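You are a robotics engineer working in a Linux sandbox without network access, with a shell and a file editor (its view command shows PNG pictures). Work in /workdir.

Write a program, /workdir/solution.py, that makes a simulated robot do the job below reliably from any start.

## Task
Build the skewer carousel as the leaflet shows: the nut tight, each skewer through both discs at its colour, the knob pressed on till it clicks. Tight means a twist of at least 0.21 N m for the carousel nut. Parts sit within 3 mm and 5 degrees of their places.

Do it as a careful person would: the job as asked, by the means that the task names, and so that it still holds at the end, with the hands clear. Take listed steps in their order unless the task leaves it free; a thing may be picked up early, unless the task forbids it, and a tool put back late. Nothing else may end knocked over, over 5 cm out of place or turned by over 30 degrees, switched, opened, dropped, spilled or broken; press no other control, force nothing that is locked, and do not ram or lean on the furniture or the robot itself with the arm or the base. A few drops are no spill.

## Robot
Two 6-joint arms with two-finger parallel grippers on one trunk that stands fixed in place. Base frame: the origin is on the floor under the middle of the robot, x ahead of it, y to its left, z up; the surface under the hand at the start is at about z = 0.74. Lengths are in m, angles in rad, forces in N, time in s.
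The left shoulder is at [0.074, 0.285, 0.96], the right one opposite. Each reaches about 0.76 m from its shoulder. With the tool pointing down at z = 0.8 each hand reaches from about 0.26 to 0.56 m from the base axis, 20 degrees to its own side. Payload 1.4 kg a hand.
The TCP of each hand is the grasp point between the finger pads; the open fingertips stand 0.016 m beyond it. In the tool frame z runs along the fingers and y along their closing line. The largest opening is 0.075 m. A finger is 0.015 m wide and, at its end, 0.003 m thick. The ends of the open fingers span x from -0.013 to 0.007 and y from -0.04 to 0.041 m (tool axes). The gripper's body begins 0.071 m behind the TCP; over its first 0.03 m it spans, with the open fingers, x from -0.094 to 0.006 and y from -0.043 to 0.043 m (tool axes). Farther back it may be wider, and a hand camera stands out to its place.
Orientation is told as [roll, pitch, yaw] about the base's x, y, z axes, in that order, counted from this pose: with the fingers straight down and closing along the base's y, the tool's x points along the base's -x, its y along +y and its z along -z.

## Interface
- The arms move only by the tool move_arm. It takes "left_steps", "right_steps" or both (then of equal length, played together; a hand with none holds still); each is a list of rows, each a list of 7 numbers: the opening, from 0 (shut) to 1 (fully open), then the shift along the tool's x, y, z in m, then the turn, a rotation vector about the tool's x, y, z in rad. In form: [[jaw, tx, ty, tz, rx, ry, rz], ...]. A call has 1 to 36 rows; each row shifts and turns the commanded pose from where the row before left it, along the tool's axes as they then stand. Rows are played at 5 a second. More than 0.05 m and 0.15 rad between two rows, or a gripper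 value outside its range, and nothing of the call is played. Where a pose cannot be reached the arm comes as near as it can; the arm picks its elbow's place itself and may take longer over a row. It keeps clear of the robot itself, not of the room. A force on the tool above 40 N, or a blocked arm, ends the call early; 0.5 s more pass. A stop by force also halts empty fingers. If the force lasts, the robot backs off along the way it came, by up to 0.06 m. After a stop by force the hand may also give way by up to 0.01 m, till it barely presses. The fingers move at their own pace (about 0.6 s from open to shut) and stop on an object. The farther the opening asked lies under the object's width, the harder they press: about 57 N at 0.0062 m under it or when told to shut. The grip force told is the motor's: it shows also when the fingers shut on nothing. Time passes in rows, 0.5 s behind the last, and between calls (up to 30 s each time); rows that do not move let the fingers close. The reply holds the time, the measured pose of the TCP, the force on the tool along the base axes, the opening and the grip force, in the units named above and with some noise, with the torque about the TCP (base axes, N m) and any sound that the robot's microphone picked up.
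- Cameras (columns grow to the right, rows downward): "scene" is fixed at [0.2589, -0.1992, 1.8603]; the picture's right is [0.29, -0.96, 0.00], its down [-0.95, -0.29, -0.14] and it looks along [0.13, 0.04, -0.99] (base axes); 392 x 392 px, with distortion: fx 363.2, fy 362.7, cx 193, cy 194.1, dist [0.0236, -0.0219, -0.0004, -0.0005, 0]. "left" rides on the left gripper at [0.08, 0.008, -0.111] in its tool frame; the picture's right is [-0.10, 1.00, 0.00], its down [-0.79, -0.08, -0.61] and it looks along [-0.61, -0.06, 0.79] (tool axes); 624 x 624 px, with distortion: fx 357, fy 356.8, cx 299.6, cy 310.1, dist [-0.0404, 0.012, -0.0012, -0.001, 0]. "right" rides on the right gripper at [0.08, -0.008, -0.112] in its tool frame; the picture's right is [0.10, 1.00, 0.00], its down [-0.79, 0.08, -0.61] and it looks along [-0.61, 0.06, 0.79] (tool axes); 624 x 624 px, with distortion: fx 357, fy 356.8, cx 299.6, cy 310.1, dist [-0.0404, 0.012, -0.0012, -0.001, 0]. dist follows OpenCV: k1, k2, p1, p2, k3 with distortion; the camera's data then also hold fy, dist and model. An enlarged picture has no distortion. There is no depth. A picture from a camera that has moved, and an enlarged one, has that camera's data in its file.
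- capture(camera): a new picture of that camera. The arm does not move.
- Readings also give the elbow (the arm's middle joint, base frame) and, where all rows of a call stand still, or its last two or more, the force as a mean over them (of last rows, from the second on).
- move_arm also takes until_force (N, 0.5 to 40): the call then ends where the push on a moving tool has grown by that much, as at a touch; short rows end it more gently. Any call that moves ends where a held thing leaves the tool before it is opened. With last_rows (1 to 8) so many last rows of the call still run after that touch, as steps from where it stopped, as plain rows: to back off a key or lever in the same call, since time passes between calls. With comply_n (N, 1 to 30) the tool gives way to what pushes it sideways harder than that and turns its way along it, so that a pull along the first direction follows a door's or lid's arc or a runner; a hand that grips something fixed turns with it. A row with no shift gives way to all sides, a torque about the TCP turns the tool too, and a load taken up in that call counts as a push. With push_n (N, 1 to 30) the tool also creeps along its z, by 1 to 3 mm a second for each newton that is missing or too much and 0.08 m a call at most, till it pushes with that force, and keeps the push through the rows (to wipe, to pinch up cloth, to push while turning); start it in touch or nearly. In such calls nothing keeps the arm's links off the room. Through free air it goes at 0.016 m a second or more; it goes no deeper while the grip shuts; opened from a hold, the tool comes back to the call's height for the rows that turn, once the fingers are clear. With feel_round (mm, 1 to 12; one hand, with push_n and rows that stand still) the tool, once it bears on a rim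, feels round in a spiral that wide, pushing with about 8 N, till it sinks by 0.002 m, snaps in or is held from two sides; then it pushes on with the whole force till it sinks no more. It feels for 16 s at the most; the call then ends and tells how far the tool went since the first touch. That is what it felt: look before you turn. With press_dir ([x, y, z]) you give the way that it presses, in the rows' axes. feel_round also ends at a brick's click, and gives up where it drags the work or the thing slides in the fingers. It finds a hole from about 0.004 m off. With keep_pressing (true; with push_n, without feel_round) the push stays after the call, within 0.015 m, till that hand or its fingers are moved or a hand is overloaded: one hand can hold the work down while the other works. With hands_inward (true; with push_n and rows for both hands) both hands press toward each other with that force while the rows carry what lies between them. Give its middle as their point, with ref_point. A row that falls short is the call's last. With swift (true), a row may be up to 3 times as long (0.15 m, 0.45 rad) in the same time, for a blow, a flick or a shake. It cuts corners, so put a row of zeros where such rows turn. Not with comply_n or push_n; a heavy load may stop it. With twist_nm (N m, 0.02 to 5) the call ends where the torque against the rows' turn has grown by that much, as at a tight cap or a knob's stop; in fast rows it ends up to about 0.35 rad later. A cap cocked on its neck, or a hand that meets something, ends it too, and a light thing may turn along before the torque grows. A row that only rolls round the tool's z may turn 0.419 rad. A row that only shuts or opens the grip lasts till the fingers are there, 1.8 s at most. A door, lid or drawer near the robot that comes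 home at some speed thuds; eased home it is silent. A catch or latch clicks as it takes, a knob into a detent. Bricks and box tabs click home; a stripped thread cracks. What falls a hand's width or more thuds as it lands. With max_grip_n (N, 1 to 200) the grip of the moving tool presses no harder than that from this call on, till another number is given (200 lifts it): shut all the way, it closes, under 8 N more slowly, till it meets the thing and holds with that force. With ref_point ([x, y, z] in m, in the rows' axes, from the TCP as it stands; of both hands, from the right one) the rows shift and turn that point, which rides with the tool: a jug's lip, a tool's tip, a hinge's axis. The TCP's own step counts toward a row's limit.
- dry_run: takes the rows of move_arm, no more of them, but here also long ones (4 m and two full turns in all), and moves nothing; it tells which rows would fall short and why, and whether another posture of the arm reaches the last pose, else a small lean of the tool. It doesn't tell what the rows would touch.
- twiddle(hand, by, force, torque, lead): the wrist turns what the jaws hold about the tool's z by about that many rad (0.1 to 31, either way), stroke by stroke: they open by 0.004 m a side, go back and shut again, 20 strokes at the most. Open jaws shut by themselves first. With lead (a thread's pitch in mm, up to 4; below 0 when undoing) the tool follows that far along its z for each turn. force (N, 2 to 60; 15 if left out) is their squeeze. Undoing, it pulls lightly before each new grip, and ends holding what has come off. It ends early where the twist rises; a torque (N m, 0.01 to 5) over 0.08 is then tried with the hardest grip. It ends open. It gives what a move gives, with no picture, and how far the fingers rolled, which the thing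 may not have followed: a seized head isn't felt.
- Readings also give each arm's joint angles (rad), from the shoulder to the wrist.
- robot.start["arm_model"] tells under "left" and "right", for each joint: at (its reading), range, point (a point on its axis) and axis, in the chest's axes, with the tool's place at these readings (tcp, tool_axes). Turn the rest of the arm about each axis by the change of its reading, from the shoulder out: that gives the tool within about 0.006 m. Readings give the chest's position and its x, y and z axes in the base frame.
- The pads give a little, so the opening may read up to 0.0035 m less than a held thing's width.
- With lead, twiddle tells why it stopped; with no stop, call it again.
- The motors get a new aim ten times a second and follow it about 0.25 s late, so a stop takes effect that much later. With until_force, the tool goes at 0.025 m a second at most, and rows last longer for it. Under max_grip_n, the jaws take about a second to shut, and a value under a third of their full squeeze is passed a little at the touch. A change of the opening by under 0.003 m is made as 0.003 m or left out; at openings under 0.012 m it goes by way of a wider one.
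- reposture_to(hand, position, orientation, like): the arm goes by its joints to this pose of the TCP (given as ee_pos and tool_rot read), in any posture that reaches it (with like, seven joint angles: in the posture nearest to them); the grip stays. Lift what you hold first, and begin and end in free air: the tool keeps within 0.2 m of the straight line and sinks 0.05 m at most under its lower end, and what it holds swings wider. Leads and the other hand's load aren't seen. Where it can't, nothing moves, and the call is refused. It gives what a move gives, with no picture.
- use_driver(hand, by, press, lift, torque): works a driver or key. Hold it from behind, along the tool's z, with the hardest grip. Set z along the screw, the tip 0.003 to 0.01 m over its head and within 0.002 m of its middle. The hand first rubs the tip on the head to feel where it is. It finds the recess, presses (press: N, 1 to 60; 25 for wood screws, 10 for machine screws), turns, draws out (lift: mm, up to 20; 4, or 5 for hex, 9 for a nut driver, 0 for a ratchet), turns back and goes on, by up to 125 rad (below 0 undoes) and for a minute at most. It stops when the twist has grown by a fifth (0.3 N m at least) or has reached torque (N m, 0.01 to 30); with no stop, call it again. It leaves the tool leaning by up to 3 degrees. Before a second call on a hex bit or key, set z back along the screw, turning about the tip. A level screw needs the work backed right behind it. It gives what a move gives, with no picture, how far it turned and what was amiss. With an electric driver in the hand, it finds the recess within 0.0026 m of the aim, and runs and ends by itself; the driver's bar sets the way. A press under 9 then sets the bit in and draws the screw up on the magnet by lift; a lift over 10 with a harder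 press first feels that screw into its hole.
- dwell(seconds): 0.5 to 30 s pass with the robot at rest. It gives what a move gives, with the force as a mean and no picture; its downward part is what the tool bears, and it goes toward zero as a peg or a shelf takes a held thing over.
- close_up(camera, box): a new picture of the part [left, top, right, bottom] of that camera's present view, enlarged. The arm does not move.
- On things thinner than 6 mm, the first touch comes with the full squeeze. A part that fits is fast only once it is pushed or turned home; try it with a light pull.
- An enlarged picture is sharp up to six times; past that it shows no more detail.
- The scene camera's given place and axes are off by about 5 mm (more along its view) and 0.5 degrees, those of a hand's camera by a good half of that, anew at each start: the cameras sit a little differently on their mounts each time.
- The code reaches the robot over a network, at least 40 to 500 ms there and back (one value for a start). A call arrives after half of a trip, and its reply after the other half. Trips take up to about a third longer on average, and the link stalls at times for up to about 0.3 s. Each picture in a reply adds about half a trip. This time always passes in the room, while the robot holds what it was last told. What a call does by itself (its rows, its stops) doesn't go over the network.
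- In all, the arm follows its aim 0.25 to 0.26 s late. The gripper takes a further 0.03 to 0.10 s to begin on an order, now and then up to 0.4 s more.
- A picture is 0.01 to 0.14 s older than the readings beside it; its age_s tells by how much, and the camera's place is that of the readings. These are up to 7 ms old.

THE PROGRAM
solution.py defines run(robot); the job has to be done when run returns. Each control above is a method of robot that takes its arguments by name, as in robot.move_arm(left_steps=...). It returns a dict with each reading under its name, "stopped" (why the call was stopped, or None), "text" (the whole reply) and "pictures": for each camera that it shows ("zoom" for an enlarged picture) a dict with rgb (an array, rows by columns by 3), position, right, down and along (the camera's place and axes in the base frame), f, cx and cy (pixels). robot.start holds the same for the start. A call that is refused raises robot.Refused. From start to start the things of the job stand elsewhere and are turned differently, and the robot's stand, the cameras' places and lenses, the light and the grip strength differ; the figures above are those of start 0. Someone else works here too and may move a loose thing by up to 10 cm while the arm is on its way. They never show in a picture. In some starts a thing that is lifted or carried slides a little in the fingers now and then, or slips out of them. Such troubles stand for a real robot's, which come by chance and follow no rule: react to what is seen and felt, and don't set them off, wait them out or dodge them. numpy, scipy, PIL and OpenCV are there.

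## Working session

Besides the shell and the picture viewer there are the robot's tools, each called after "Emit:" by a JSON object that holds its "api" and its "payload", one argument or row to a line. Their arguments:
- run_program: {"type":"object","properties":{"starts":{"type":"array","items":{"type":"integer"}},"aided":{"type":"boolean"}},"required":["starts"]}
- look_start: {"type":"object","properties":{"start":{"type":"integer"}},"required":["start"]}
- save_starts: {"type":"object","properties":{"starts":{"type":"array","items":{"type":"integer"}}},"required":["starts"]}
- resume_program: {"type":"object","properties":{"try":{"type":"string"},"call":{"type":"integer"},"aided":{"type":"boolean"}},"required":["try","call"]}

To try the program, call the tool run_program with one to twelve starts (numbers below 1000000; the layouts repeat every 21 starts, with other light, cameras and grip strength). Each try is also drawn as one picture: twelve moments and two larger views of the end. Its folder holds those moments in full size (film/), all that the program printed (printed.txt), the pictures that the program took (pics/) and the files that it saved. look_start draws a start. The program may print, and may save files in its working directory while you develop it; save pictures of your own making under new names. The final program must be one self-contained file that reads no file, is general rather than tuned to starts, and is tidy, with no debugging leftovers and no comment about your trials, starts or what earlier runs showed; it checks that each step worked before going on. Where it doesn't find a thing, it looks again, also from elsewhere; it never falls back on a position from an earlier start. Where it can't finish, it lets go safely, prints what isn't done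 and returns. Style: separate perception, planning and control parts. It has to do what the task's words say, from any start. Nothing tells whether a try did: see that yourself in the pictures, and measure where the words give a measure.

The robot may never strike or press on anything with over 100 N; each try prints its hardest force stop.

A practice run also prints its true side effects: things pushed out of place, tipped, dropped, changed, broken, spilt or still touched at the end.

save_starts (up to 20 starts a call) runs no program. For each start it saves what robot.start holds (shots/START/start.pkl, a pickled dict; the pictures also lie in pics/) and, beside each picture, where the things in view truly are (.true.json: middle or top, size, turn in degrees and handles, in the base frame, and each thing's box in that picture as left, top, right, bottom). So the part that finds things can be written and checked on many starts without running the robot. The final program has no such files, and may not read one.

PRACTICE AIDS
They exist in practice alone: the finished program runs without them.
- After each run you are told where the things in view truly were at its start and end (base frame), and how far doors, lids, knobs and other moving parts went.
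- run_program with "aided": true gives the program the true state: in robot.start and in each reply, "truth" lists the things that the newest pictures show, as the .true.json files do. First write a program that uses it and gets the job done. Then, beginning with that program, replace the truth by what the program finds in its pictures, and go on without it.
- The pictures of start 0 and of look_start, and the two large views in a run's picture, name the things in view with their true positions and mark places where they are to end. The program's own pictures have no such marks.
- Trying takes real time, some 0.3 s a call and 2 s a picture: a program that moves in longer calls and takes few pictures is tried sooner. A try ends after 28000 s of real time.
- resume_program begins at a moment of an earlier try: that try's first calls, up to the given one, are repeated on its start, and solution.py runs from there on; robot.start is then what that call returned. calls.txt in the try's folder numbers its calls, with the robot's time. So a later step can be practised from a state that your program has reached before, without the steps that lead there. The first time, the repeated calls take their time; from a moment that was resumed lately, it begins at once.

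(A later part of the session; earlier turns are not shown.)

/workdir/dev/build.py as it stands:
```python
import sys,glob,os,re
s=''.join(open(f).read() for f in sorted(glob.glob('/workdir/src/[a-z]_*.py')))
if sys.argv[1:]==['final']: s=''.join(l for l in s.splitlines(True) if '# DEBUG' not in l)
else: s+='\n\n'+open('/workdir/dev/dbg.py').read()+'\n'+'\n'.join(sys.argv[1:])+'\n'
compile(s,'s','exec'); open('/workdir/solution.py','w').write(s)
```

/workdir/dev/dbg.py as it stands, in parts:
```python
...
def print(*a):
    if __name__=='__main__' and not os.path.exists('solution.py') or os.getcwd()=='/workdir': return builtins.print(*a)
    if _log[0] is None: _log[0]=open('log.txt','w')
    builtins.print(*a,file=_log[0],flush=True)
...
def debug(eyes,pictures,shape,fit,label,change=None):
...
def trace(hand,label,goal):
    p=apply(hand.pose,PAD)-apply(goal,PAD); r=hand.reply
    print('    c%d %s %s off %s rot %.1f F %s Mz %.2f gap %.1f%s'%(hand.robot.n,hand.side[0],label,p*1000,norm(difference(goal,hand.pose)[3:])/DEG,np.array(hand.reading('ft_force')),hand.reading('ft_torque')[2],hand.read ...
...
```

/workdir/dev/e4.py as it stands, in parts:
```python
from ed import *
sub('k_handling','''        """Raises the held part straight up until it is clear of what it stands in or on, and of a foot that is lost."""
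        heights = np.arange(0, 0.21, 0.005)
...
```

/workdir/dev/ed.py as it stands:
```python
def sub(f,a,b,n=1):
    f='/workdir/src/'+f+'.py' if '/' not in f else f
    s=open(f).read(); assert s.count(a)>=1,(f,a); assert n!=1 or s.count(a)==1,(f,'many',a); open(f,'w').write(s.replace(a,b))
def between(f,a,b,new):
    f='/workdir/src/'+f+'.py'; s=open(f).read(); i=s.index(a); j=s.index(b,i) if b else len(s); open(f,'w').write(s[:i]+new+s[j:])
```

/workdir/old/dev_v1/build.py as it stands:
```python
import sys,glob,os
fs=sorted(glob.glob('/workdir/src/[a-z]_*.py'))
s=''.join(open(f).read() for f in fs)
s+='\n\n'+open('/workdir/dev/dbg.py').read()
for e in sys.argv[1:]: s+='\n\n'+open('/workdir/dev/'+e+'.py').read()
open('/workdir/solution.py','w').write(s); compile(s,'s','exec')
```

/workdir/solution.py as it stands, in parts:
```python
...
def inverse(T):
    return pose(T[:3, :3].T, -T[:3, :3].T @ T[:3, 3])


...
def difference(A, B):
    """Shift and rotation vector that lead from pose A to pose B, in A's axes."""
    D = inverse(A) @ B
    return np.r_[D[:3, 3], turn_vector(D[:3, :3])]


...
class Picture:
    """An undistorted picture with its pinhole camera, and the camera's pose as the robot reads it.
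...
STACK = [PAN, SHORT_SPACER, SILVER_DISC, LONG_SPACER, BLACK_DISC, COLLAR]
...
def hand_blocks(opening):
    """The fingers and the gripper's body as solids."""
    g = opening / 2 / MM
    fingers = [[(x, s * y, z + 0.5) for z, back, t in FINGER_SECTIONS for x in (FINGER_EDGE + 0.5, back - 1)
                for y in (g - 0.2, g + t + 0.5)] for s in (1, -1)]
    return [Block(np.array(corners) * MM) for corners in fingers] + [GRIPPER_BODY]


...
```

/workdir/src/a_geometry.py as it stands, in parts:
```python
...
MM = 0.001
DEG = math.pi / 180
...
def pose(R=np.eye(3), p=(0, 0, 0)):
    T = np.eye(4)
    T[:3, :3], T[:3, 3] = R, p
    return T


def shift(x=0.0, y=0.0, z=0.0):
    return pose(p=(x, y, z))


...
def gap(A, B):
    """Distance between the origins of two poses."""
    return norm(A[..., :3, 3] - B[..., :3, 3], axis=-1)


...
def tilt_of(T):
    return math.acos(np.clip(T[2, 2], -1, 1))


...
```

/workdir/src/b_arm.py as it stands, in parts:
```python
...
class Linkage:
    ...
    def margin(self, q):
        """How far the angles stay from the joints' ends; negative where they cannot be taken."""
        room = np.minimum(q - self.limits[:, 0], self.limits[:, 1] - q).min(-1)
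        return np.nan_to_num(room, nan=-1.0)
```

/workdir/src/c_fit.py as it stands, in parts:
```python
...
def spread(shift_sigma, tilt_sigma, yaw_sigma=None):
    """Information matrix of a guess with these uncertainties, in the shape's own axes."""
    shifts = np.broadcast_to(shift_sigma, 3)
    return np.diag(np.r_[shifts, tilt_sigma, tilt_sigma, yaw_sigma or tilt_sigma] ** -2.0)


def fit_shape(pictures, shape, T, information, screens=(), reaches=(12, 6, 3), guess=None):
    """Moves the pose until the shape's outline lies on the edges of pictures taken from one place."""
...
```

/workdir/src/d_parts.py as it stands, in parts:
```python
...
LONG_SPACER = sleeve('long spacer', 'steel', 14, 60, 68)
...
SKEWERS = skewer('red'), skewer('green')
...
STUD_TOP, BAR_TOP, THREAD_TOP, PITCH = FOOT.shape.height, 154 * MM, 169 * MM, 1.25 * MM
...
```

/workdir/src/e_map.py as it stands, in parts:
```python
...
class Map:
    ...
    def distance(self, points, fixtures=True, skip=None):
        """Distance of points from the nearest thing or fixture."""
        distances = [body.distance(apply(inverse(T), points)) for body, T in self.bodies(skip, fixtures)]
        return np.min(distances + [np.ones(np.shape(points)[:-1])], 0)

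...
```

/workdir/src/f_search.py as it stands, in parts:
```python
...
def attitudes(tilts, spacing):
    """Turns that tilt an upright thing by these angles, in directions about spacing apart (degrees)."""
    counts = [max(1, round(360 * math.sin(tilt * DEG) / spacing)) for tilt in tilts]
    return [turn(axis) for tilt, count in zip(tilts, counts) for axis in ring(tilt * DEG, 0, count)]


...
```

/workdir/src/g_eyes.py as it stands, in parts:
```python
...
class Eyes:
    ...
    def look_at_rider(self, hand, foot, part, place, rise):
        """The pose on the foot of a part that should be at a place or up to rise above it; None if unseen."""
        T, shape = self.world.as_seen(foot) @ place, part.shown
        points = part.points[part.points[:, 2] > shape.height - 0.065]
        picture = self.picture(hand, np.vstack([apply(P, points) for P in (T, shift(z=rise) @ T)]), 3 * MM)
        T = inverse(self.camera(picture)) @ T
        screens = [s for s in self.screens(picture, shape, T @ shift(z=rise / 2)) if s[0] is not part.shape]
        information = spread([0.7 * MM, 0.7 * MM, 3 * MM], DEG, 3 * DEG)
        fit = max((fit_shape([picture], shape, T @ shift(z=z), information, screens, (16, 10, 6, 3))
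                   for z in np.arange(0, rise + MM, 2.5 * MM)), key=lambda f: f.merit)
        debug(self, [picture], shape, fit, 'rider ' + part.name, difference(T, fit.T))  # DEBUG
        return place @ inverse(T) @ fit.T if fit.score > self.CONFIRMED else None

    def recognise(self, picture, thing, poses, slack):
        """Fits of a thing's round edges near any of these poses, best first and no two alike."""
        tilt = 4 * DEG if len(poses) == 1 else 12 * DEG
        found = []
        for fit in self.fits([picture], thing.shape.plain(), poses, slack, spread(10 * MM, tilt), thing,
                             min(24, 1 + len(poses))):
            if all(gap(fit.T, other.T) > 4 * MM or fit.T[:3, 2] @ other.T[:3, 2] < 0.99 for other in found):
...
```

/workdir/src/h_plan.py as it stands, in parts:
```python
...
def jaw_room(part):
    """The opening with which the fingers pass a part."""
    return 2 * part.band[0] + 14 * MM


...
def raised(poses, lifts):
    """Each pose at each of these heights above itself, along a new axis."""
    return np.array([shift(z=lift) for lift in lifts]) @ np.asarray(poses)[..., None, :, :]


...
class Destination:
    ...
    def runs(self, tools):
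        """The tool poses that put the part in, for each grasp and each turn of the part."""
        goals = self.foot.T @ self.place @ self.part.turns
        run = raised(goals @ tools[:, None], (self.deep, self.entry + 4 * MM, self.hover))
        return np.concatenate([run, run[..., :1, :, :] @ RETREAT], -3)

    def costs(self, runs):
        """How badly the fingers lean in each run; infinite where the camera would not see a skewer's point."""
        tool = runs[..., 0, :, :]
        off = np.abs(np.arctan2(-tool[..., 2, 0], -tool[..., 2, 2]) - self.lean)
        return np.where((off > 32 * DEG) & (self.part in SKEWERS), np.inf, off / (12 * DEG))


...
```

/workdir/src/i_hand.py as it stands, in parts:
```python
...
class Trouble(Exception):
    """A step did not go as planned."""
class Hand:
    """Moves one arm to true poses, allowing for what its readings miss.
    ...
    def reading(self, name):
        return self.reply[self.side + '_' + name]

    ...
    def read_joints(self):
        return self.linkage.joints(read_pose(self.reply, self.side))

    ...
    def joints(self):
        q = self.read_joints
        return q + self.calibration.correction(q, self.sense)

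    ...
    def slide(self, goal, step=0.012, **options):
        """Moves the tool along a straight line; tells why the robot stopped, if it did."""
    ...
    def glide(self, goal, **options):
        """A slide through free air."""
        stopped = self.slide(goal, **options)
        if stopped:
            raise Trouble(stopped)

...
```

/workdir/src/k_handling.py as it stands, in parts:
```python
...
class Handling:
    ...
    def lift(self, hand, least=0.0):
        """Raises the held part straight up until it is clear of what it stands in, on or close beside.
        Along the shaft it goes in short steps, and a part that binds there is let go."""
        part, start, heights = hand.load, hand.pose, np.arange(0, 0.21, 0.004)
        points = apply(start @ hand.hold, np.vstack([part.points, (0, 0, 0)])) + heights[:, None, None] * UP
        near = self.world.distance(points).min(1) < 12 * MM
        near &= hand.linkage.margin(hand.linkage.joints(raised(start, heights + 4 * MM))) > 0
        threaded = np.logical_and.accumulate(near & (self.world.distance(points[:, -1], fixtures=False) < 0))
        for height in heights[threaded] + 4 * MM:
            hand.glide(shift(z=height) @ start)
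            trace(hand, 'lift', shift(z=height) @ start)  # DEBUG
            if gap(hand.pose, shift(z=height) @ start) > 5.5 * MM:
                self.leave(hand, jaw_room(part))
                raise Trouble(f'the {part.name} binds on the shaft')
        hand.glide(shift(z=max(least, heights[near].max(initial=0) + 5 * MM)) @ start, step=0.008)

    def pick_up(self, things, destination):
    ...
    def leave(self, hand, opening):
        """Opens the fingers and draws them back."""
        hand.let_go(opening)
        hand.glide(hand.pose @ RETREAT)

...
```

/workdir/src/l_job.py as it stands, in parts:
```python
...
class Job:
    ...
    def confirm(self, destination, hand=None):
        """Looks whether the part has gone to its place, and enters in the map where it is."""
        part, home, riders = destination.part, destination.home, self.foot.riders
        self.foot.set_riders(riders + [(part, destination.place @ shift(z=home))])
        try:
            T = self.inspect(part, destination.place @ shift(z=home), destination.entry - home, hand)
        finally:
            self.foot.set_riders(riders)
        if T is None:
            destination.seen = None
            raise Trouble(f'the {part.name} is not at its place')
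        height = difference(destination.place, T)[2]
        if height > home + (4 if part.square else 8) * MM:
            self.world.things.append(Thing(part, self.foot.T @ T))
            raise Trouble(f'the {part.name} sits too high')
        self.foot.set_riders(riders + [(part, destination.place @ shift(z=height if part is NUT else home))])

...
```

View /workdir/pics/m.png

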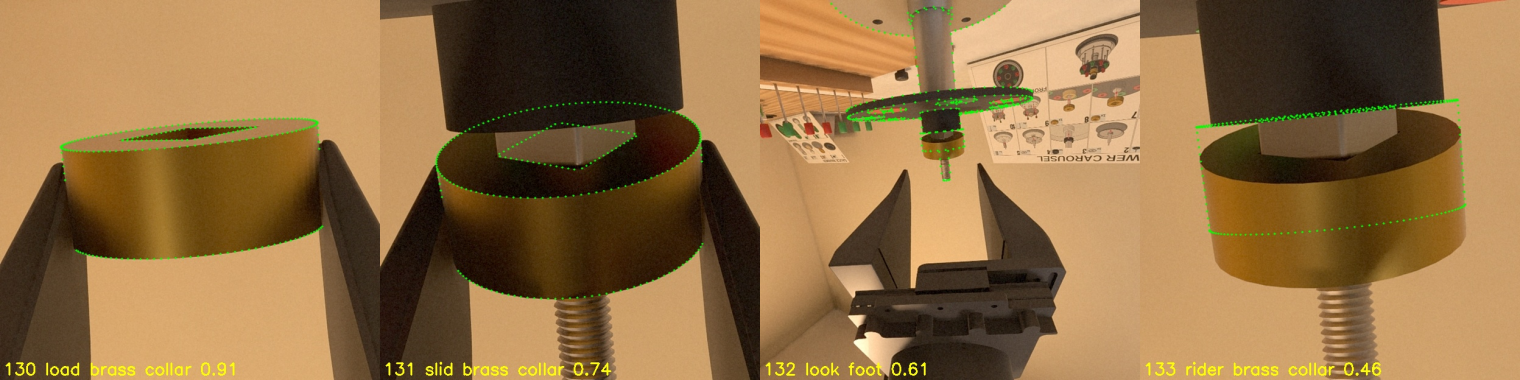

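```bash
cd /workdir; cat runs/062_start2107/printed.txt | cut -c1-200; grep -a "^ *19[4-7]\b" runs/068_start2107/calls.txt | cut -c1-260; grep -a "c19[5-8] " runs/068_start2107/log.txt; grep -a -B3 -A1 "left the tool" runs/0[3-6]*/log.txt | grep -av FORCED | grep -a "TEXT" | cut -c1-130; tail -5 runs/068_start2107/printed.txt | cut -c1-300
```

```text
Trouble at "put the drip pan on": the drip pan does not go on the bar
The nut is tight: 0.37 N m.
The carousel is built.
194 551.8 s move_arm
195 552.2 s close_up
196 558.4 s move_arm
197 559.6 s move_arm
  [71 c195 l] load drip pan 0.71 tilt 1.3 err [-10.2   0.2   2.8] yaw 0.7 true tilt 2 change [ 1.3 -1.3  0.6] [ 0.1 -0.4 -0. ]
    c196 l travel off [-20.3  38.1  38.1] rot 0.3 F [-2.3  1.4 -2.7] Mz -0.03 gap 0.0 STOP
runs/038_start67/log.txt:   TEXT call 312 stopped in row 1 (left hand): the held thing left the tool; the commanded pose is now th
runs/038_start67/log.txt:   TEXT call 370 stopped in row 4 (left hand): the held thing left the tool; the commanded pose is now th
runs/043_start34/log.txt:   TEXT call 230 stopped in row 4 (left hand): the held thing left the tool; the commanded pose is now th
runs/053_start55/log.txt:   TEXT call 284 stopped in row 1 (left hand): the held thing left the tool; the commanded pose is now th
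runs/061_start1034/log.txt:   TEXT call 599 stopped in row 1 (left hand): the held thing left the tool; the commanded pose is now 
runs/061_start97/log.txt:   TEXT call 155 stopped in row 4 (left hand): the held thing left the tool; the commanded pose is now th
runs/066_start97/log.txt:   TEXT call 236 stopped in row 13 (left hand): the held thing left the tool; the commanded pose is now t
runs/068_start2107/log.txt:   TEXT call 196 stopped in row 23 (left hand): the held thing left the tool; the commanded pose is now
steps done 1 fails 7 calls 430 real 579 cpu 172 MB 525
```

```bash
cd /workdir; cat src/f_search.py; cat dev/dbg.py
```

```text
# ======================================================================================
# Perception: where on the table a part may be
# ======================================================================================

WORK_AREA = np.array([(0.18, -0.56), (0.74, 0.64)])
GRAIN = 1.25 * MM


def ramp(value, low, high):
    return np.clip((value - low) / (high - low), 0, 1)


def materials(tones, sample):
    """For each material, how much these tones look like it; sample holds the tones of a whole view."""
    warmth = sample[:, 0] - sample[:, 2]
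    low, high = np.percentile(warmth, (10, 40))
    cast = tones - np.median((sample - sample[:, 1:2])[(warmth >= low) & (warmth <= high)], 0)
    red, yellow = cast[..., 0] - cast[..., 1], cast[..., 1] - cast[..., 2]
    rest, found = 1.0, {}
    for name, share in (('red', ramp(red - 0.3 * yellow, 0.3, 0.5)),
                        ('green', ramp(0.3 * yellow - red, 0.25, 0.4) * ramp(red, -0.05, -0.15)),
                        ('brass', ramp(yellow - 1.2 * red, 0.15, 0.3)),
                        ('wood', ramp(red + yellow, 0.25, 0.45)),
                        ('black', ramp(tones[..., 1] - np.percentile(sample[:, 1], 75), -0.35, -0.6)),
                        ('pale', 1.0)):
        found[name] = rest * share
        rest = rest - found[name]
    found['steel'] = found['pale'] + 0.5 * found['black'] + 0.7 * found['wood']
    return found


def resting(part, R, xy, level):
    """The pose of a part that is turned by R and touches the level, with its core over a point."""
    return pose(R, [*(xy - (R @ part.core)[:2]), level - (part.points @ R[2]).min()])


def attitudes(tilts, spacing):
    """Turns that tilt an upright thing by these angles, in directions about spacing apart (degrees)."""
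    counts = [max(1, round(360 * math.sin(tilt * DEG) / spacing)) for tilt in tilts]
    return [turn(axis) for tilt, count in zip(tilts, counts) for axis in ring(tilt * DEG, 0, count)]


class Overview(Picture):
    """What a picture shows of the work area, laid level: x runs up and y to the left."""

    CORNERS = WORK_AREA + [[-0.08], [0.12]]
    CELL = 0.08

    def __init__(self, picture, camera):
        eye = camera[:3, 3]
        (near, right), (far, left) = self.CORNERS
        size = round((left - right) / GRAIN), round((far - near) / GRAIN)
        super().__init__(dict(rgb=np.zeros(size[::-1] + (3,), np.uint8), f=(eye[2] - BOARD) / GRAIN,
                              cx=(left - eye[1]) / GRAIN, cy=(far - eye[0]) / GRAIN,
                              position=eye, right=(0, -1, 0), down=(-1, 0, 0), along=(0, 0, -1)))
        rays = self.ray(np.stack(np.meshgrid(*map(np.arange, size)), -1))
        source = np.float32(picture.project(rays @ self.camera[:3, :3].T @ camera[:3, :3])).clip(-9, 9999)
        self.rgb = cv2.remap(picture.rgb, source, None, cv2.INTER_LINEAR, borderMode=cv2.BORDER_REPLICATE)
        self.clear = cv2.remap(picture.clear, source, None, cv2.INTER_NEAREST) * (rays[..., 2] > 0.5)
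        tones = picture.tones(1.0)
        self.edges = EdgeMap(self, 1.0, 0.55 * self.CELL / GRAIN)
        self.layers = {name: self.edges.pad(cv2.remap(np.float32(share), source, None, cv2.INTER_LINEAR) * self.clear)
                       for name, share in materials(tones, tones[picture.clear > 0]).items()}
        self._tones.clear()

    def sees(self, points):
        """Which of these points (base frame) are in view."""
        u, v = np.int32(self.project(apply(inverse(self.camera), points)).clip(0, self.size - 1)).T
        return self.clear[v, u] > 0

    def share(self, material, X):
        """How much of these points is of the material, for every shift of them within reach."""
        pixels = self.project(X)
        return self.edges.means(itertools.repeat(self.layers[material]), pixels[self.inside(pixels, 1)])

    def hints(self, part, R, cell, level, area):
        """Poses in an area, all turned by R, at which edges and colour suit the part; each with a score."""
        shape, found = part.shape.plain(), []
        margin = int(0.55 * (self.CELL - cell) / GRAIN)
        window = np.pad(np.ones((2 * (self.edges.reach - margin) + 1,) * 2), margin)
        cell *= min(1, (self.camera[2, 3] - level) / (self.camera[2, 3] - BOARD))
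        for xy in itertools.product(*(np.arange(low + cell / 2, high, cell) for low, high in area.T)):
            T = inverse(self.camera) @ resting(part, R, xy, level)
            flesh = apply(T, part.flesh)
            share = self.share(part.material, flesh) * window
            if share.max() < 0.5 or not self.inside(self.project(flesh)).all():
                continue
            scores = self.edges.scores(Outline(self, shape, T, pitch=3.5), part not in SKEWERS)
            if part.material != 'steel':
                scores += 0.4 * (share - self.share(part.material, flesh + 1.6 * (flesh - flesh.mean(0))))
            elif not part.flat:
                hole, rim = (apply(T, ring(radius, shape.height, 8)) for radius in (3 * MM, 12 * MM))
                scores += 0.4 * (self.share('black', hole) - self.share('black', rim) if R[2, 2] > 0.9 else 0.5)
            found += [(score, self.camera @ shift(*step * flesh[:, 2].mean() / self.f) @ T)
                      for score, step in self.edges.peaks(scores * ramp(share, 0.3, 0.7), 3) if score > 0.25]
        return found


def likely_places(part, overviews, level, area=WORK_AREA):
    """Poses at which the part may be, and their ranks: highest where all views of the place agree."""
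    choices = [(np.eye(3), Overview.CELL)]
    if part.shape.height > 3 * part.shape.radius:
        lying = attitudes([90], 15)[:12] if part is LONG_SPACER else attitudes([90], 60)
        choices = [(np.eye(3), 0.03)] + [(R, Overview.CELL) for R in lying]
    hints = [(score, k, T) for k, view in enumerate(overviews) for R, cell in choices
             for score, T in view.hints(part, R, cell, level, area)]
    if not hints:
        return np.zeros((0, 4, 4)), np.zeros(0)
    scores, views, poses = map(np.array, zip(*sorted(hints, key=lambda hint: -hint[0])[:1500]))
    cores = poses[:, :3, :3] @ part.core + poses[:, :3, 3]
    near = norm(cores[:, None] - cores, axis=2) < 10 * MM + 0.3 * part.shape.radius
    support = np.array([(near * scores * (views == k)).max(1) for k in range(len(overviews))])
    seen = (support > 0) | [view.sees(cores) for view in overviews]
    ranks, places = scores + 0.5 * support.sum(0) / (seen.sum(0) + 0.5), []
    for k in np.argsort(-ranks):
        if not near[k, places].any():
            places.append(k)
    return poses[places], ranks[places]


def find_boards(overviews):
    """The wooden boards, each as a slab and its pose."""
    rim = overviews[0].edges.reach
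    wood, table = (sum(np.int32(view.layers[name][rim:, rim:]) for view in overviews) for name in ('wood', 'pale'))
    mask = cv2.morphologyEx(np.uint8(wood > table + 10), cv2.MORPH_OPEN, np.ones((7, 7)))
    found = []
    for contour in cv2.findContours(mask, cv2.RETR_EXTERNAL, cv2.CHAIN_APPROX_SIMPLE)[0]:
        (u, v), (width, length), angle = cv2.minAreaRect(contour)
        if min(width, length) * GRAIN > 0.15:
            found.append((slab(length * GRAIN, width * GRAIN, BOARD - TABLE),
                          upright([*(Overview.CORNERS[1] - np.array([v, u]) * GRAIN), TABLE], -angle * DEG)))
    return found


def rack_under(skewers):
    """The rack, as a slab and its pose, from the skewers that stand in it."""
    tips = np.array([thing.T[:2, 3] for thing in skewers])
    along = np.linalg.svd(tips - tips.mean(0))[2][0]
    reach = (tips - tips.mean(0)) @ along
    middle = tips.mean(0) + along * (reach.max() + reach.min()) / 2
    return slab(np.ptp(reach) + 2 * RACK_END, RACK_WIDTH, RACK_HEIGHT), upright([*middle, BOARD], heading(along))


def rest_poses(part, hint):
    """The poses in which a part may rest where it is hinted at."""
    if part.flat or (part.shape.height > 3 * part.shape.radius and tilt_of(hint) < 0.1):
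        return [hint]
    tilts = (0, 22, 45, 68, 90, 112, 135, 158, 180)[:5 if len(part.turns) == 8 else 9]
    turns = attitudes([90], 10) if part.shape.height > 3 * part.shape.radius else attitudes(tilts, 25)
    turns += attitudes([60, 75, 105, 120, 135], 15) * (part in SKEWERS)
    level = apply(hint, part.points)[:, 2].min() - 2 * MM
    return [resting(part, R, apply(hint, part.core)[:2], level) for R in turns]
import sys,pickle,os,time,traceback,builtins; sys.path.insert(0,'/workdir/dev')
from viz import *
np.set_printoptions(precision=1,suppress=True,linewidth=200)
_n=[0]; _seen={}; _t0=time.time(); _log=[None]; STOP_AT=None; MAX_FAILS=12; _fails=[0]
def print(*a):
    if __name__=='__main__' and not os.path.exists('solution.py') or os.getcwd()=='/workdir': return builtins.print(*a)
    if _log[0] is None: _log[0]=open('log.txt','w')
    builtins.print(*a,file=_log[0],flush=True)
def truths(L,name): return [t for t in L if name.split()[-1] in t['name'] and name.split()[0] in t['name']]
def debug(eyes,pictures,shape,fit,label,change=None):
    picture=pictures[0]; _n[0]+=1; W=eyes.camera(picture)@fit.T; mid=apply(W,[0,0,shape.height/2]); s=''
    T=truths(picture.truth,label.split(' ',1)[1])
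    if T:
        t=min(T,key=lambda t:norm(mid-t['centre'])); s='err %s yaw %.1f true tilt %d'%((mid-t['centre'])*1000,wrap(yaw_of(W)/DEG-t['yaw'],90),t['tilt'])
    else: s='at %s'%(mid*1000)
    if change is not None: s+=' change %s %s'%(change[:3]*1000,change[3:]/DEG)
    print('  [%d c%d %s] %s %.2f tilt %.1f %s'%(_n[0],getattr(eyes.robot,'n',0),picture.side[0],label,fit.score,tilt_of(W)/DEG,s))
    ims=[]
    for picture in pictures:
        im=bright(picture.rgb); scr=[(b,inverse(eyes.world.calibrations[picture.side].lens)) for b in hand_blocks(picture.opening)]
        draw(im,Outline(picture,shape,fit.T,scr,pitch=11).pixels); ims.append(im)
    im=ims[0]
    if len(ims)>1: im[:260,-260:]=cv2.resize(ims[1],(260,260),interpolation=cv2.INTER_AREA)
    cv2.putText(im,'%d %s %.2f'%(_n[0],label,fit.score),(5,615),0,.9,(0,255,255),2)
    os.makedirs('dbg',exist_ok=True); cv2.imwrite('dbg/%03d.jpg'%_n[0],im)
    if not label.startswith(('first','found')): pickle.dump((label,shape.__dict__|{'covers':[]},fit.T,[{k:v for k,v in slim(p,eyes).items() if k not in('clear',)}|{'rgb':cv2.imencode('.jpg',p.rgb,[1,96])[1]} for p in pictures]),open('dbg/%03d.pkl'%_n[0],'wb'))
def trace(hand,label,goal):
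    p=apply(hand.pose,PAD)-apply(goal,PAD); r=hand.reply
    print('    c%d %s %s off %s rot %.1f F %s Mz %.2f gap %.1f%s'%(hand.robot.n,hand.side[0],label,p*1000,norm(difference(goal,hand.pose)[3:])/DEG,np.array(hand.reading('ft_force')),hand.reading('ft_torque')[2],hand.reading('finger_gap')*1000,' STOP' if r['stopped'] else ''))
def progress(job,name):
    print('DONE',job.done,name,'call',job.robot.n,'t=%.0f real %.0f'%(max(h.reply['clock'] for h in job.hands),time.time()-_t0))
    if job.done==1: pickle.dump(([slim(p,job.eyes) for p in job.scout.glances],list(_seen.values())),open('glances.pkl','wb'))
    job.scout.glances=[]; job.scout.views=None
    checkpoint(job.robot,job.done,job)
    if job.done==STOP_AT: raise Stop
class Stop(Exception): pass
def failed(job):
    print('   at call',job.robot.n,' < '.join(f.name for f in traceback.extract_tb(sys.exc_info()[2])[::-1])); _fails[0]+=1
    g,v=job.scout.glances,job.scout.views; job.scout.glances=[]; job.scout.views=None
    checkpoint(job.robot,'fail%d'%_fails[0],job); job.scout.glances,job.scout.views=g,v
    if _fails[0]>=MAX_FAILS: raise Stop
def slim(p,eyes):
    d={k:v for k,v in p.__dict__.items() if k not in('_tones','partner','load')}; d['guess']=eyes.camera(p); d['lens']=eyes.world.calibrations[p.side].lens; return d
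def keep(kind,name,hint,pictures,eyes):
    if name in('knob','nut'): os.makedirs('keep',exist_ok=True); pickle.dump((name,hint,[slim(p,eyes) for p in pictures]),open('keep/%s_%03d.pkl'%(kind,_n[0]),'wb'))
class Counted:
    def __init__(s,robot,n=0): s._r=robot; s.n=n; s.start=robot.start; s.Refused=robot.Refused
    def __getattr__(s,name):
        f=getattr(s._r,name)
        def call(**kw):
            s.n+=1; r=f(**kw)
            for t in r.get('truth',[]): _seen[t['name'] if 'skewer' not in t['name'] or 'disc' in t['name'] else (t['name'],round(t['centre'][0],2))]=t
            if r.get('heard'): print('   HEARD',r['heard'],'at call',s.n,'t=%.0f'%r['clock'])
            L=[l for l in r.get('text','').split('\n') if l and not l.startswith(('left_','right_','left joints','right joints','chest','clock','truth','heard','stops so far')) and 'as was asked' not in l and 'torque grew' not in l]
            if L and name not in('close_up','capture'): print('   TEXT call',s.n,' | '.join(L)[:300])
            return r
        return call
def _named(): return {v.name:v for v in [*globals().values(),*SKEWERS] if isinstance(v,Part)}
def checkpoint(robot,name,state):
    class P(pickle.Pickler):
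        def persistent_id(s,o):
            if isinstance(o,Counted): return ('robot',)
            if isinstance(o,Part): return ('part',o.name)
            if isinstance(o,Overview): return ('none',)
            if isinstance(o,Shape):
                for p in _named().values():
                    if p.shape is o: return ('shape',p.name)
                    if p.shown is o: return ('shown',p.name)
            if isinstance(o,type) and globals().get(o.__name__) is o: return ('class',o.__name__)
        def reducer_override(s,o):
            if isinstance(o,Picture): o._tones={}
            return NotImplemented
    for h in state.hands: h.reply={k:v for k,v in h.reply.items() if k!='pictures'}
    P(open('cp_%s.pkl'%name,'wb')).dump((robot.n,state))
def restore(robot,run,name):
    robot=Counted(robot) if robot else None
    class U(pickle.Unpickler):
        def persistent_load(s,p): return robot if p[0]=='robot' else None if p[0]=='none' else _named()[p[1]] if p[0]=='part' else getattr(_named()[p[1]],p[0]) if p[0] in('shape','shown') else globals()[p[1]]
    n,state=U(open(rundir(run)+'/cp_%s.pkl'%name,'rb')).load()
    if robot: robot.n=n
    state.foot.set_riders(state.foot.riders)
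    state.handling.__dict__.setdefault('lost',None)
    for h in state.hands: h.planner.__dict__.setdefault('misses',[]); h.planner.__dict__.setdefault('stand_front',0.173); h.calibration.__dict__.setdefault('gain',1.0)
    return state
RESUME=None
def run(robot):
    job=restore(robot,*RESUME) if RESUME else Job(Counted(robot))
    try: job.run()
    except Stop: print('STOPPED')
    except Exception: print(traceback.format_exc())
    builtins.print('steps done',job.done,'fails',_fails[0],'calls',job.robot.n,'real %.0f cpu %.0f MB %.0f'%(time.time()-_t0,time.process_time(),__import__('resource').getrusage(0).ru_maxrss/1000))
```

```bash
cd /workdir; ls -t dev | head -30 | tr '\n' ' '; cat dev/exp_bar2.py; cat src/b_arm.py; sed -n 1,110p src/e_map.py
```

```text
x_mid.py x_rec.py exp_bar3.py exp_bar2.py exp_bar.py t_off.py dbg.py t_pan.py t_dark.py t_bright.py t_see.py t_r2.py t_r.py x_multi.py t_ly.py x_drop.py t_b3.py t_b2.py t_body.py x_body.py yaws2.py x_wrig.py x_haul.py yaws.py blocks.py x_bind.py e4.py t_route.py e3.py e2.py def experiment(job):
    h=job.handling; job.survey(); job.fetch_foot(); rng=np.random.default_rng(int(job.foot.T[0,3]*1e6))
    leave=h.leave
    def fake(hand,opening): hand.relax(); print('JAM')
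    for trial in range(TRIALS):
        a=rng.uniform(0,6.28); m=rng.uniform(1,3)*MM; e=(m*math.cos(a),m*math.sin(a),0); y=rng.choice([-1,1])*rng.uniform(3,8)*DEG
        part=PARTS[trial*len(PARTS)//TRIALS]
        d=Destination(part,job.foot); r='?'; n=job.robot.n; h1=None
        try:
            job.fetch_foot()
            if h.holder is not None and h.holder.load is not part: h.put_down(h.holder)
            hand=h.holder
            if hand is None: hand=h.pick_up(job.choices(d),d); hand=h.make_ready(hand,d); h0=hand.hold
            hand.travel(d.foot.T @ shift(z=d.hover) @ inverse(hand.hold)); h.line_up(hand,d)
            h.pass_gate(hand,d,d.gates[0]); d.seen=d.seen@upright(e,y); h1=hand.hold; n=job.robot.n
            h.pass_bar_top(hand,d); r='ok %d'%(job.robot.n-n); n=job.robot.n
            d.deep=max(d.deep,0.121); hand.planner.release_height=lambda d,hold: d.deep
            h.lower(hand,d); r+=' lowered %d'%(job.robot.n-n)
        except Trouble as t:
            r+=' T:'+str(t)[:40]
            if h1 is None:
                print('RESULT',trial,r); h.recover(); continue
        job.world.loosen(job.foot,None,2*MM,1.5*DEG)
        h.eyes.look_at_load(hand); s1=norm(difference(h1,hand.hold)[3:])/DEG; h1=hand.hold; jams=0
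        h.leave=fake
        for k in range(5):
            try: hand.relax(); h.lift(hand); break
            except Trouble as t: jams+=1; h.eyes.look_at_load(hand)
        h.leave=leave
        h.eyes.look_at_load(hand)
        print('RESULT',trial,part.name,r,'swing %.1f'%s1,'| jams',jams,'swing %.1f'%(norm(difference(h1,hand.hold)[3:])/DEG),'| e',np.array(e)*1000,'%.1f'%(y/DEG))
        if jams==5: return
        if norm(difference(h0,hand.hold)[3:])>5*DEG: h.put_down(hand)
def run(robot):
    job=Job(Counted(robot))
    try: experiment(job)
    except Exception: print(traceback.format_exc())


# ======================================================================================
# The arm's kinematics
# ======================================================================================

def about(axis, angles):
    """Rotation matrices about a base axis (0, 1 or 2), one for each angle."""
    R = np.zeros(np.shape(angles) + (3, 3))
    i, j = (axis + 1) % 3, (axis + 2) % 3
    R[..., axis, axis] = 1
    R[..., i, i] = R[..., j, j] = np.cos(angles)
    R[..., j, i], R[..., i, j] = np.sin(angles), -np.sin(angles)
    return R


class Linkage:
    """Closed-form kinematics. Joints: swing, shoulder, elbow, wrist pitch, wrist swing, roll."""

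    def __init__(self, start, side):
        model = start['arm_model'][side]
        point = np.array(model['point']) + start['chest position']
        upper, fore, hinge = point[3] - point[1], point[4] - point[3], unit(model['axis'][5])
        wrist = point[5] + hinge * np.dot(point[4] - point[5], hinge)
        self.base = np.r_[point[0, :2], point[1, 2]]
        self.shoulder, self.upper, self.fore = norm(point[1] - self.base), norm(upper), norm(fore)
        self.crank = model['at'][3] - math.acos(np.dot(unit(upper), unit(fore)))
        self.neck = norm(wrist - point[4])
        self.reach = np.array(model['tool_axes']) @ (np.add(model['tcp'], start['chest position']) - wrist)
        ranges = np.array(model['range'])
        self.limits = np.array([(-2.0, 2.0), ranges[1], (self.crank + 0.2, ranges[3, 1]), ranges[4],
                                (-1.3, 1.3), ranges[6]])

    def joints(self, T):
        """Joint angles for one or many tool poses; NaN beyond the arm's length."""
        R = T[..., :3, :3]
        wrist = T[..., :3, 3] - R @ self.reach - self.base
        swing = np.arctan2(wrist[..., 1], wrist[..., 0])
        local = about(2, -swing) @ R @ FINGERS_DOWN
        pitch = np.arctan2(local[..., 0, 2], local[..., 2, 2])
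        out = np.hypot(wrist[..., 0], wrist[..., 1]) + self.neck * np.sin(pitch) - self.shoulder
        up = wrist[..., 2] + self.neck * np.cos(pitch)
        a, b, d = self.upper, self.fore, np.hypot(out, up)
        with np.errstate(invalid='ignore'):
            shoulder = np.arctan2(out, up) - np.arccos((a * a + d * d - b * b) / (2 * a * d))
            elbow = np.arccos((d * d - a * a - b * b) / (2 * a * b)) + self.crank
        return np.stack([swing, shoulder, elbow, pitch + math.pi - shoulder - elbow,
                         -np.arcsin(np.clip(local[..., 1, 2], -1, 1)),
                         np.arctan2(local[..., 1, 0], local[..., 1, 1])], -1)

    def frames(self, q):
        """Tool pose, and a point on each joint's axis with that axis, for one or many sets of angles."""
        q = np.asarray(q, float)
        plane = about(2, q[..., 0])
        shoulder = self.base + self.shoulder * plane[..., 0]
        elbow = shoulder + self.upper * (plane @ about(1, q[..., 1]))[..., 2]
        knuckle = elbow + self.fore * (plane @ about(1, q[..., 1] + q[..., 2] - self.crank))[..., 2]
        pitched = plane @ about(1, q[..., 1:4].sum(-1) - math.pi)
        wrist = knuckle - self.neck * pitched[..., 2]
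        swung = pitched @ about(0, q[..., 4])
        T = np.zeros(q.shape[:-1] + (4, 4))
        T[..., :3, :3] = swung @ about(2, q[..., 5]) @ FINGERS_DOWN
        T[..., :3, 3], T[..., 3, 3] = wrist + T[..., :3, :3] @ self.reach, 1
        points = np.stack([self.base + 0 * wrist, shoulder, elbow, knuckle, wrist, wrist], -2)
        axes = np.stack([plane[..., 2]] + 3 * [plane[..., 1]] + [pitched[..., 0], swung[..., 2]], -2)
        return T, points, axes

    def tool(self, q):
        return self.frames(q)[0]

    def margin(self, q):
        """How far the angles stay from the joints' ends; negative where they cannot be taken."""
        room = np.minimum(q - self.limits[:, 0], self.limits[:, 1] - q).min(-1)
        return np.nan_to_num(room, nan=-1.0)


# ======================================================================================
# Perception: the map of things, and the errors of the arms, estimated together
# ======================================================================================

def read_pose(reply, side):
    return pose(Rotation.from_euler('xyz', reply[side + '_tool_rot']).as_matrix() @ FINGERS_DOWN,
                reply[side + '_ee_pos'])


class Calibration:
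    """What the readings of one arm miss: offset, sag and play of each joint, and the camera's seat.
    gain: what the pictures of a dim camera are multiplied by."""

    SIGMAS = np.repeat([1.5 * DEG, 0.04, 0.12 * DEG, 3 * MM, 0.5 * DEG], [6, 6, 6, 3, 3])
    HAND_MIDDLE = (-0.04, 0, -0.1)
    BRIGHT = 140

    def __init__(self, start, side):
        self.linkage = Linkage(start, side)
        self.gain = max(1.0, self.BRIGHT / (np.percentile(start['pictures'][side]['rgb'][..., 1], 90) + 1))
        self.view = Picture(start['pictures'][side], self.gain)
        self.mount = inverse(read_pose(start, side)) @ self.view.camera
        self.errors = np.zeros(24)

    @property
    def lens(self):
        """The camera's pose in the tool frame."""
        return self.mount @ twist(self.errors[18:])

    def terms(self, q, sense):
        T, points, axes = self.linkage.frames(q)
        lever = (axes * np.cross(apply(T, self.HAND_MIDDLE) - points, -UP)).sum(1)
        return np.hstack([np.eye(6), np.diag(lever), np.diag(sense)])

    def correction(self, q, sense):
        """What to add to the joints' readings; sense tells which way each joint last moved."""
        return self.terms(q, sense) @ self.errors[:18]

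    def camera(self, q, sense):
        """The camera's pose, and how each error moves it (in its own axes)."""
        terms = self.terms(q, sense)
        T, points, axes = self.linkage.frames(q + terms @ self.errors[:18])
        C = T @ self.lens
        rates = np.c_[np.cross(axes, C[:3, 3] - points) @ C[:3, :3], axes @ C[:3, :3]].T
        return C, np.c_[rates @ terms, np.eye(6)]


class Thing:
    """A part at a pose. level: the height it is known to stand upright on. riders: parts set on it."""

    def __init__(self, part, T=np.eye(4), level=None):
        self.part, self.shape, self.T, self.level = part, part.shown, T, level
        self.sightings, self.riders = [], []
        self.memory = T, spread(0.1, 1.0)

    def bodies(self):
        return [(self.part, self.T)] + [(part, self.T @ T) for part, T in self.riders]

    def set_riders(self, riders):
        """Once the square bar is covered, the black disc's holes show how the whole is turned."""
        self.riders, self.shape = riders, copy.copy(self.part.shown)
        self.shape.covers = [(part.shape, T) for part, T in riders if part in SKEWERS]
        for part, T in riders:
            if part not in SKEWERS:
                self.shape = self.shape.topped(part.shape, T[2, 3], part is BLACK_DISC is not riders[-1][0])

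    def priors(self):
        if self.level is None:
            return [self.memory]
        standing = upright([*self.T[:2, 3], self.level], yaw_of(self.T))
        return [self.memory, (standing, spread([1e3, 1e3, 0.3 * MM], 0.15 * DEG, 1e3))]


class Sighting:
    """A thing's fitted pose in a picture of a hand's camera."""

    def __init__(self, picture, fit, shape):
        self.side, self.q, self.sense, self.T = picture.side, picture.q, picture.sense, fit.T
        ray = np.r_[inverse(fit.T)[:3, 3], 0, 0, 0]
        size = max(shape.radius, shape.height / 2)
        self.covariance = fit.covariance + np.outer(ray, ray) * (0.08 * MM / size) ** 2
        self.covariance[5, 5] += (1.5 * DEG) ** 2 * (bool(shape.bar) and not any(x for x, _, _, _ in shape.circles))


class Map:
    """Least squares over the errors of both arms (24 each) and the pose of each thing.

    fixtures: the boards and the rack, as (solid, pose). floor: the height under which something may be
    that has not been found yet. traces: where each part that has left the map was last.
    """

    COLUMNS = {'left': slice(0, 24), 'right': slice(24, 48)}
    JOINT_NOISE = 0.08 * DEG

    def __init__(self, start):
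        self.calibrations = {side: Calibration(start, side) for side in self.COLUMNS}
        self.things, self.fixtures, self.floor, self.traces = [], [], TABLE, {}
        self.known = np.diag(np.tile(Calibration.SIGMAS, 2) ** -2.0)
        self.known_pull = np.zeros(48)

    @property
    def errors(self):
        return np.concatenate([c.errors for c in self.calibrations.values()])

    def bodies(self, skip=None, fixtures=True):
        loose = [body for thing in self.things if thing is not skip for body in thing.bodies()]
        return self.fixtures + loose if fixtures else loose
```

```bash
cd /workdir; cp -r src src_bak_068; cd dev; python3 - <<'E'
from ed import *
sub('h_plan','''        """How badly the fingers lean in each run; infinite where the camera would not see a skewer's point."""
        tool = runs[..., 0, :, :]
        off = np.abs(np.arctan2(-tool[..., 2, 0], -tool[..., 2, 2]) - self.lean)
        return np.where((off > 32 * DEG) & (self.part in SKEWERS), np.inf, off / (12 * DEG))
''','''        """How badly the fingers lean in each run; infinite where the camera would not see the way in."""
        tool = runs[..., 0, :, :]
        off = np.arctan2(-tool[..., 2, 0], -tool[..., 2, 2]) - self.lean
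        seeing = (-32 * DEG < off) & (off < (15 if self.part is LONG_SPACER else 32) * DEG)
        return np.where(seeing, np.abs(off) / (12 * DEG), np.inf)
''')
between('k_handling','''        near &= hand.linkage.margin(hand.linkage.joints(raised(start, heights + 4 * MM))) > 0''','''        hand.glide(shift(z=max(least''','''        threaded = np.logical_and.accumulate(near & (self.world.distance(points[:, -1], fixtures=False) < 0))
        goals = raised(start, heights + 4 * MM)
        reachable = hand.linkage.margin(hand.linkage.joints(goals)) > 0
        for goal, in_reach in zip(goals[threaded], reachable):
            if not in_reach or hand.slide(goal) or gap(hand.pose, goal) > 5.5 * MM:
                self.leave(hand, jaw_room(part))
                raise Trouble(f'the {part.name} binds on the shaft')
            trace(hand, 'lift', goal)  # DEBUG
''')
sub('k_handling','heights[near].max(initial=0)','heights[near & reachable].max(initial=0)')
between('g_eyes','''        information = spread([0.7 * MM, 0.7 * MM, 3 * MM], DEG, 3 * DEG)''','''        debug(self, [picture], shape, fit, 'rider ''','''        information = spread([0.7 * MM, 0.7 * MM, 3 * MM], DEG, 3 * DEG)

        def best(starts):
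            fits = (fit_shape([picture], shape, T @ P, information, screens, (16, 10, 6, 3)) for P in starts)
            return max(fits, key=lambda fit: fit.merit)

        level = [shift(z=z) for z in np.arange(0, rise + MM, 2.5 * MM)]
        fit = best(level)
        if part.square and fit.score < 0.6:
            fit = best(level + [P @ pose(R) for P in level for R in attitudes((7, 14), 7)
                                if abs((place @ P)[2, 3] - BAR_TOP) < 8 * MM])
''')
sub('g_eyes','''        """The pose on the foot of a part that should be at a place or up to rise above it; None if unseen."""''','''        """The pose on the foot of a part that should be at a place or up to rise above it; None if unseen.
        On the end of the bar a part may also be wedged askew."""''')
sub('l_job','''        if height > home + (4 if part.square else 8) * MM:''','''        if height > home + (4 if part.square else 8) * MM or (part.square and tilt_of(T) > 6 * DEG):''')
E
cd ..; sed -n '/def lift/,/def pick_up/p' src/k_handling.py; sed -n '/def look_at_rider/,/def recognise/p' src/g_eyes.py; cat dev/ed.py; cat dev/x_rec.py; python3 -c "
import math
print([max(1, round(360 * math.sin(t * math.pi/180) / 7)) for t in (7,14)])"
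```

```text
    def lift(self, hand, least=0.0):
        """Raises the held part straight up until it is clear of what it stands in, on or close beside.
        Along the shaft it goes in short steps, and a part that binds there is let go."""
        part, start, heights = hand.load, hand.pose, np.arange(0, 0.21, 0.004)
        points = apply(start @ hand.hold, np.vstack([part.points, (0, 0, 0)])) + heights[:, None, None] * UP
        near = self.world.distance(points).min(1) < 12 * MM
        threaded = np.logical_and.accumulate(near & (self.world.distance(points[:, -1], fixtures=False) < 0))
        goals = raised(start, heights + 4 * MM)
        reachable = hand.linkage.margin(hand.linkage.joints(goals)) > 0
        for goal, in_reach in zip(goals[threaded], reachable):
            if not in_reach or hand.slide(goal) or gap(hand.pose, goal) > 5.5 * MM:
                self.leave(hand, jaw_room(part))
                raise Trouble(f'the {part.name} binds on the shaft')
            trace(hand, 'lift', goal)  # DEBUG
        hand.glide(shift(z=max(least, heights[near & reachable].max(initial=0) + 5 * MM)) @ start, step=0.008)

    def pick_up(self, things, destination):
    def look_at_rider(self, hand, foot, part, place, rise):
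        """The pose on the foot of a part that should be at a place or up to rise above it; None if unseen.
        On the end of the bar a part may also be wedged askew."""
        T, shape = self.world.as_seen(foot) @ place, part.shown
        points = part.points[part.points[:, 2] > shape.height - 0.065]
        picture = self.picture(hand, np.vstack([apply(P, points) for P in (T, shift(z=rise) @ T)]), 3 * MM)
        T = inverse(self.camera(picture)) @ T
        screens = [s for s in self.screens(picture, shape, T @ shift(z=rise / 2)) if s[0] is not part.shape]
        information = spread([0.7 * MM, 0.7 * MM, 3 * MM], DEG, 3 * DEG)

        def best(starts):
            fits = (fit_shape([picture], shape, T @ P, information, screens, (16, 10, 6, 3)) for P in starts)
            return max(fits, key=lambda fit: fit.merit)

        level = [shift(z=z) for z in np.arange(0, rise + MM, 2.5 * MM)]
        fit = best(level)
        if part.square and fit.score < 0.6:
            fit = best(level + [P @ pose(R) for P in level for R in attitudes((7, 14), 7)
                                if abs((place @ P)[2, 3] - BAR_TOP) < 8 * MM])
        debug(self, [picture], shape, fit, 'rider ' + part.name, difference(T, fit.T))  # DEBUG
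        return place @ inverse(T) @ fit.T if fit.score > self.CONFIRMED else None

    def recognise(self, picture, thing, poses, slack):
def sub(f,a,b,n=1):
    f='/workdir/src/'+f+'.py' if '/' not in f else f
    s=open(f).read(); assert s.count(a)>=1,(f,a); assert n!=1 or s.count(a)==1,(f,'many',a); open(f,'w').write(s.replace(a,b))
def between(f,a,b,new):
    f='/workdir/src/'+f+'.py'; s=open(f).read(); i=s.index(a); j=s.index(b,i) if b else len(s); open(f,'w').write(s[:i]+new+s[j:])
_run0=Job.run
def _r0(self): self.handling.recover(); _run0(self)
Job.run=_r0
[6, 12]
```

```bash
cd /workdir/dev; python3 - <<'E'
from ed import *
between('g_eyes','''        fit = best(level)
''','''        debug(self, [picture], shape, fit, 'rider ''','''        askew = [P @ pose(R) for P in level for R in attitudes((7, 14), 7) if abs((place @ P)[2, 3] - BAR_TOP) < 8 * MM]
        fit = best(level)
        if part.square and askew and fit.score < 0.6:
            wedged = best(askew)
            fit = wedged if wedged.score > max(fit.score, self.CLEAR) else fit
''')
E
cd ..; python3 dev/build.py; python3 - <<'E'
from solution import *
import glob,time
def load(f):
    label,sd,T,ps=pickle.load(open(f,'rb')); d=dict(ps[0]); p=Picture.__new__(Picture); p.__dict__.update(d); p.rgb=cv2.imdecode(d['rgb'],1); p._tones={}; p.clear=np.ones(p.rgb.shape[:2],np.uint8)
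    return label,T,p
information = spread([0.7 * MM, 0.7 * MM, 3 * MM], DEG, 3 * DEG)
def test(f):
    label,T,p=load(f); part=next(q for q in STACK if q.name==label[6:]); t=time.time()
    scr=[(b,inverse(p.lens)) for b in hand_blocks(p.opening)]
    fits=[fit_shape([p],part.shape,T@shift(z=z)@pose(R),information,scr,(16,10,6,3)) for z in np.arange(0,9*MM,2.5*MM) for R in attitudes((7,14),7)]
    b=max(fits,key=lambda f:f.merit); d=difference(T,b.T); print(f,label,'%.2f'%b.score,d[:3]/MM,d[3:]/DEG,'%.1fs'%(time.time()-t))
test('runs/068_start23/dbg/133.pkl')
n=0
for f in sorted(glob.glob('runs/06[16]*/log.txt')):
    for l in open(f,errors='ignore'):
        if 'rider brass' in l: test(f[:-7]+'dbg/%03d.pkl'%int(l.split('[')[1].split()[0])); print('   ',l.strip()[:50])
E
```

```text
runs/068_start23/dbg/133.pkl rider brass collar 0.68 [-1.   0.7  3.9] [ 7.3 10.7  0.3] 0.9s
runs/061_start1016/dbg/113.pkl rider brass collar 0.70 [ 0. -0. -0.] [-0.   0.  -0.1] 1.0s
    [113 c388 l] rider brass collar 0.79 tilt 0.1 err 
runs/061_start1024/dbg/102.pkl rider brass collar 0.66 [-0. -0.  0.] [-0.   0.  -0.2] 1.0s
    [102 c338 l] rider brass collar 0.71 tilt 0.1 err 
runs/061_start1025/dbg/104.pkl rider brass collar 0.72 [-0.  0.  0.] [-0.   0.1 -0.1] 1.0s
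    [104 c351 l] rider brass collar 0.81 tilt 0.2 err 
runs/061_start1034/dbg/127.pkl rider brass collar 0.71 [-0.  0.  0.] [-0.   0.1 -0.1] 0.9s
    [127 c702 l] rider brass collar 0.78 tilt 0.1 err 
runs/061_start97/dbg/108.pkl rider brass collar 0.60 [-0.1  0.1  0. ] [0.2 0.  0.2] 0.8s
    [108 c386 l] rider brass collar 0.65 tilt 0.1 err 
runs/066_start1034/dbg/123.pkl rider brass collar 0.68 [ 0.  -0.1 -0. ] [-0.   0.1 -0.2] 0.9s
    [123 c630 l] rider brass collar 0.77 tilt 0.1 err 
runs/066_start2107/dbg/129.pkl rider brass collar 0.70 [-0.  0.  0.] [-0.   0.1 -0.2] 0.9s
    [129 c901 l] rider brass collar 0.77 tilt 0.2 err 
runs/066_start23/dbg/130.pkl rider brass collar 0.66 [-0. -0. -0.] [-0.   0.1 -0.5] 0.9s
    [130 c677 l] rider brass collar 0.74 tilt 0.1 err 
runs/066_start37/dbg/125.pkl rider brass collar 0.70 [ 0. -0. -0.] [ 0.  -0.  -0.1] 0.9s
    [125 c574 l] rider brass collar 0.77 tilt 0.0 err 
```

```bash
cd /workdir; cat > dev/x_log.py <<'E'
_send=Hand.send; _L=[]
def send(self,commands,**o):
    r=_send(self,commands,**o)
    _L.append((self.side,self.robot.n,self.command.copy(),self.read_joints.copy(),np.r_[self.reading('ft_force'),self.reading('ft_torque')],r,self.sure))
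    if len(_L)%20==0: pickle.dump(_L,open('leads.pkl','wb'))
    return r
Hand.send=send
E
python3 dev/build.py "$(cat dev/x_log.py)" "$(cat dev/x_rec.py)" "RESUME=('068_start35','fail1')" STOP_AT=6 MAX_FAILS=6
```

```text
(no output)
```

Emit:
{"api": "resume_program", "payload": {
  "try": "068_start35",
  "call": 362,
  "aided": true
}}

```text
start 35: the program ran to its end; ended at 1165 s after 238 calls; force stops 0; side effects: none; picture: runs/069_start35/film.png
truly, at the start (base frame, m): carousel foot middle [0.502, 0.141, 0.835], turned 7.0 degrees; drip pan middle [0.389, -0.091, 0.758], turned -85.0 degrees; short spacer middle [0.296, 0.502, 0.753], turned 77.0 degrees; silver skewer disc middle [0.555, 0.363, 0.758], turned -162.0 degrees; long spacer middle [0.592, 0.495, 0.778], turned -105.0 degrees; black skewer disc middle [0.382, 0.354, 0.758], turned -90.0 degrees; brass collar middle [0.367, 0.542, 0.754], turned 33.0 degrees; red skewer middle [0.339, -0.243, 0.809], turned -85.0 degrees; green skewer middle [0.411, -0.237, 0.809], turned -85.0 degrees; red skewer middle [0.375, -0.24, 0.809], turned -85.0 degrees; green skewer middle [0.518, -0.227, 0.809], turned -85.0 degrees; red skewer middle [0.446, -0.233, 0.809], turned -85.0 degrees; green skewer middle [0.554, -0.224, 0.809], turned -85.0 degrees; red skewer middle [0.482, -0.23, 0.809], turned -85.0 degrees; green skewer middle [0.59, -0.22, 0.809], turned -85.0 degrees; carousel nut middle [0.572, -0.057, 0.755], turned 1.0 degrees
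truly, at the end (base frame, m): carousel foot middle [0.371, 0.111, 0.835], turned 5.0 degrees; drip pan middle [0.371, 0.112, 0.762], turned -85.0 degrees; short spacer middle [0.371, 0.112, 0.78], turned -85.0 degrees; silver skewer disc middle [0.371, 0.112, 0.798], turned -175.0 degrees; long spacer middle [0.434, 0.206, 0.754], turned -107.0 degrees; black skewer disc middle [0.382, 0.354, 0.758], turned -90.0 degrees; brass collar middle [0.367, 0.542, 0.754], turned 33.0 degrees; red skewer middle [0.339, -0.243, 0.809], turned -85.0 degrees; green skewer middle [0.411, -0.237, 0.809], turned -85.0 degrees; red skewer middle [0.375, -0.24, 0.809], turned -85.0 degrees; green skewer middle [0.518, -0.227, 0.809], turned -85.0 degrees; red skewer middle [0.447, -0.233, 0.809], turned -85.0 degrees; green skewer middle [0.554, -0.224, 0.809], turned -85.0 degrees; red skewer middle [0.482, -0.23, 0.809], turned -85.0 degrees; green skewer middle [0.59, -0.22, 0.809], turned -85.0 degrees; carousel nut middle [0.572, -0.057, 0.755], turned 1.0 degrees
steps done 1 fails 6 calls 403 real 576 cpu 84 MB 393
```

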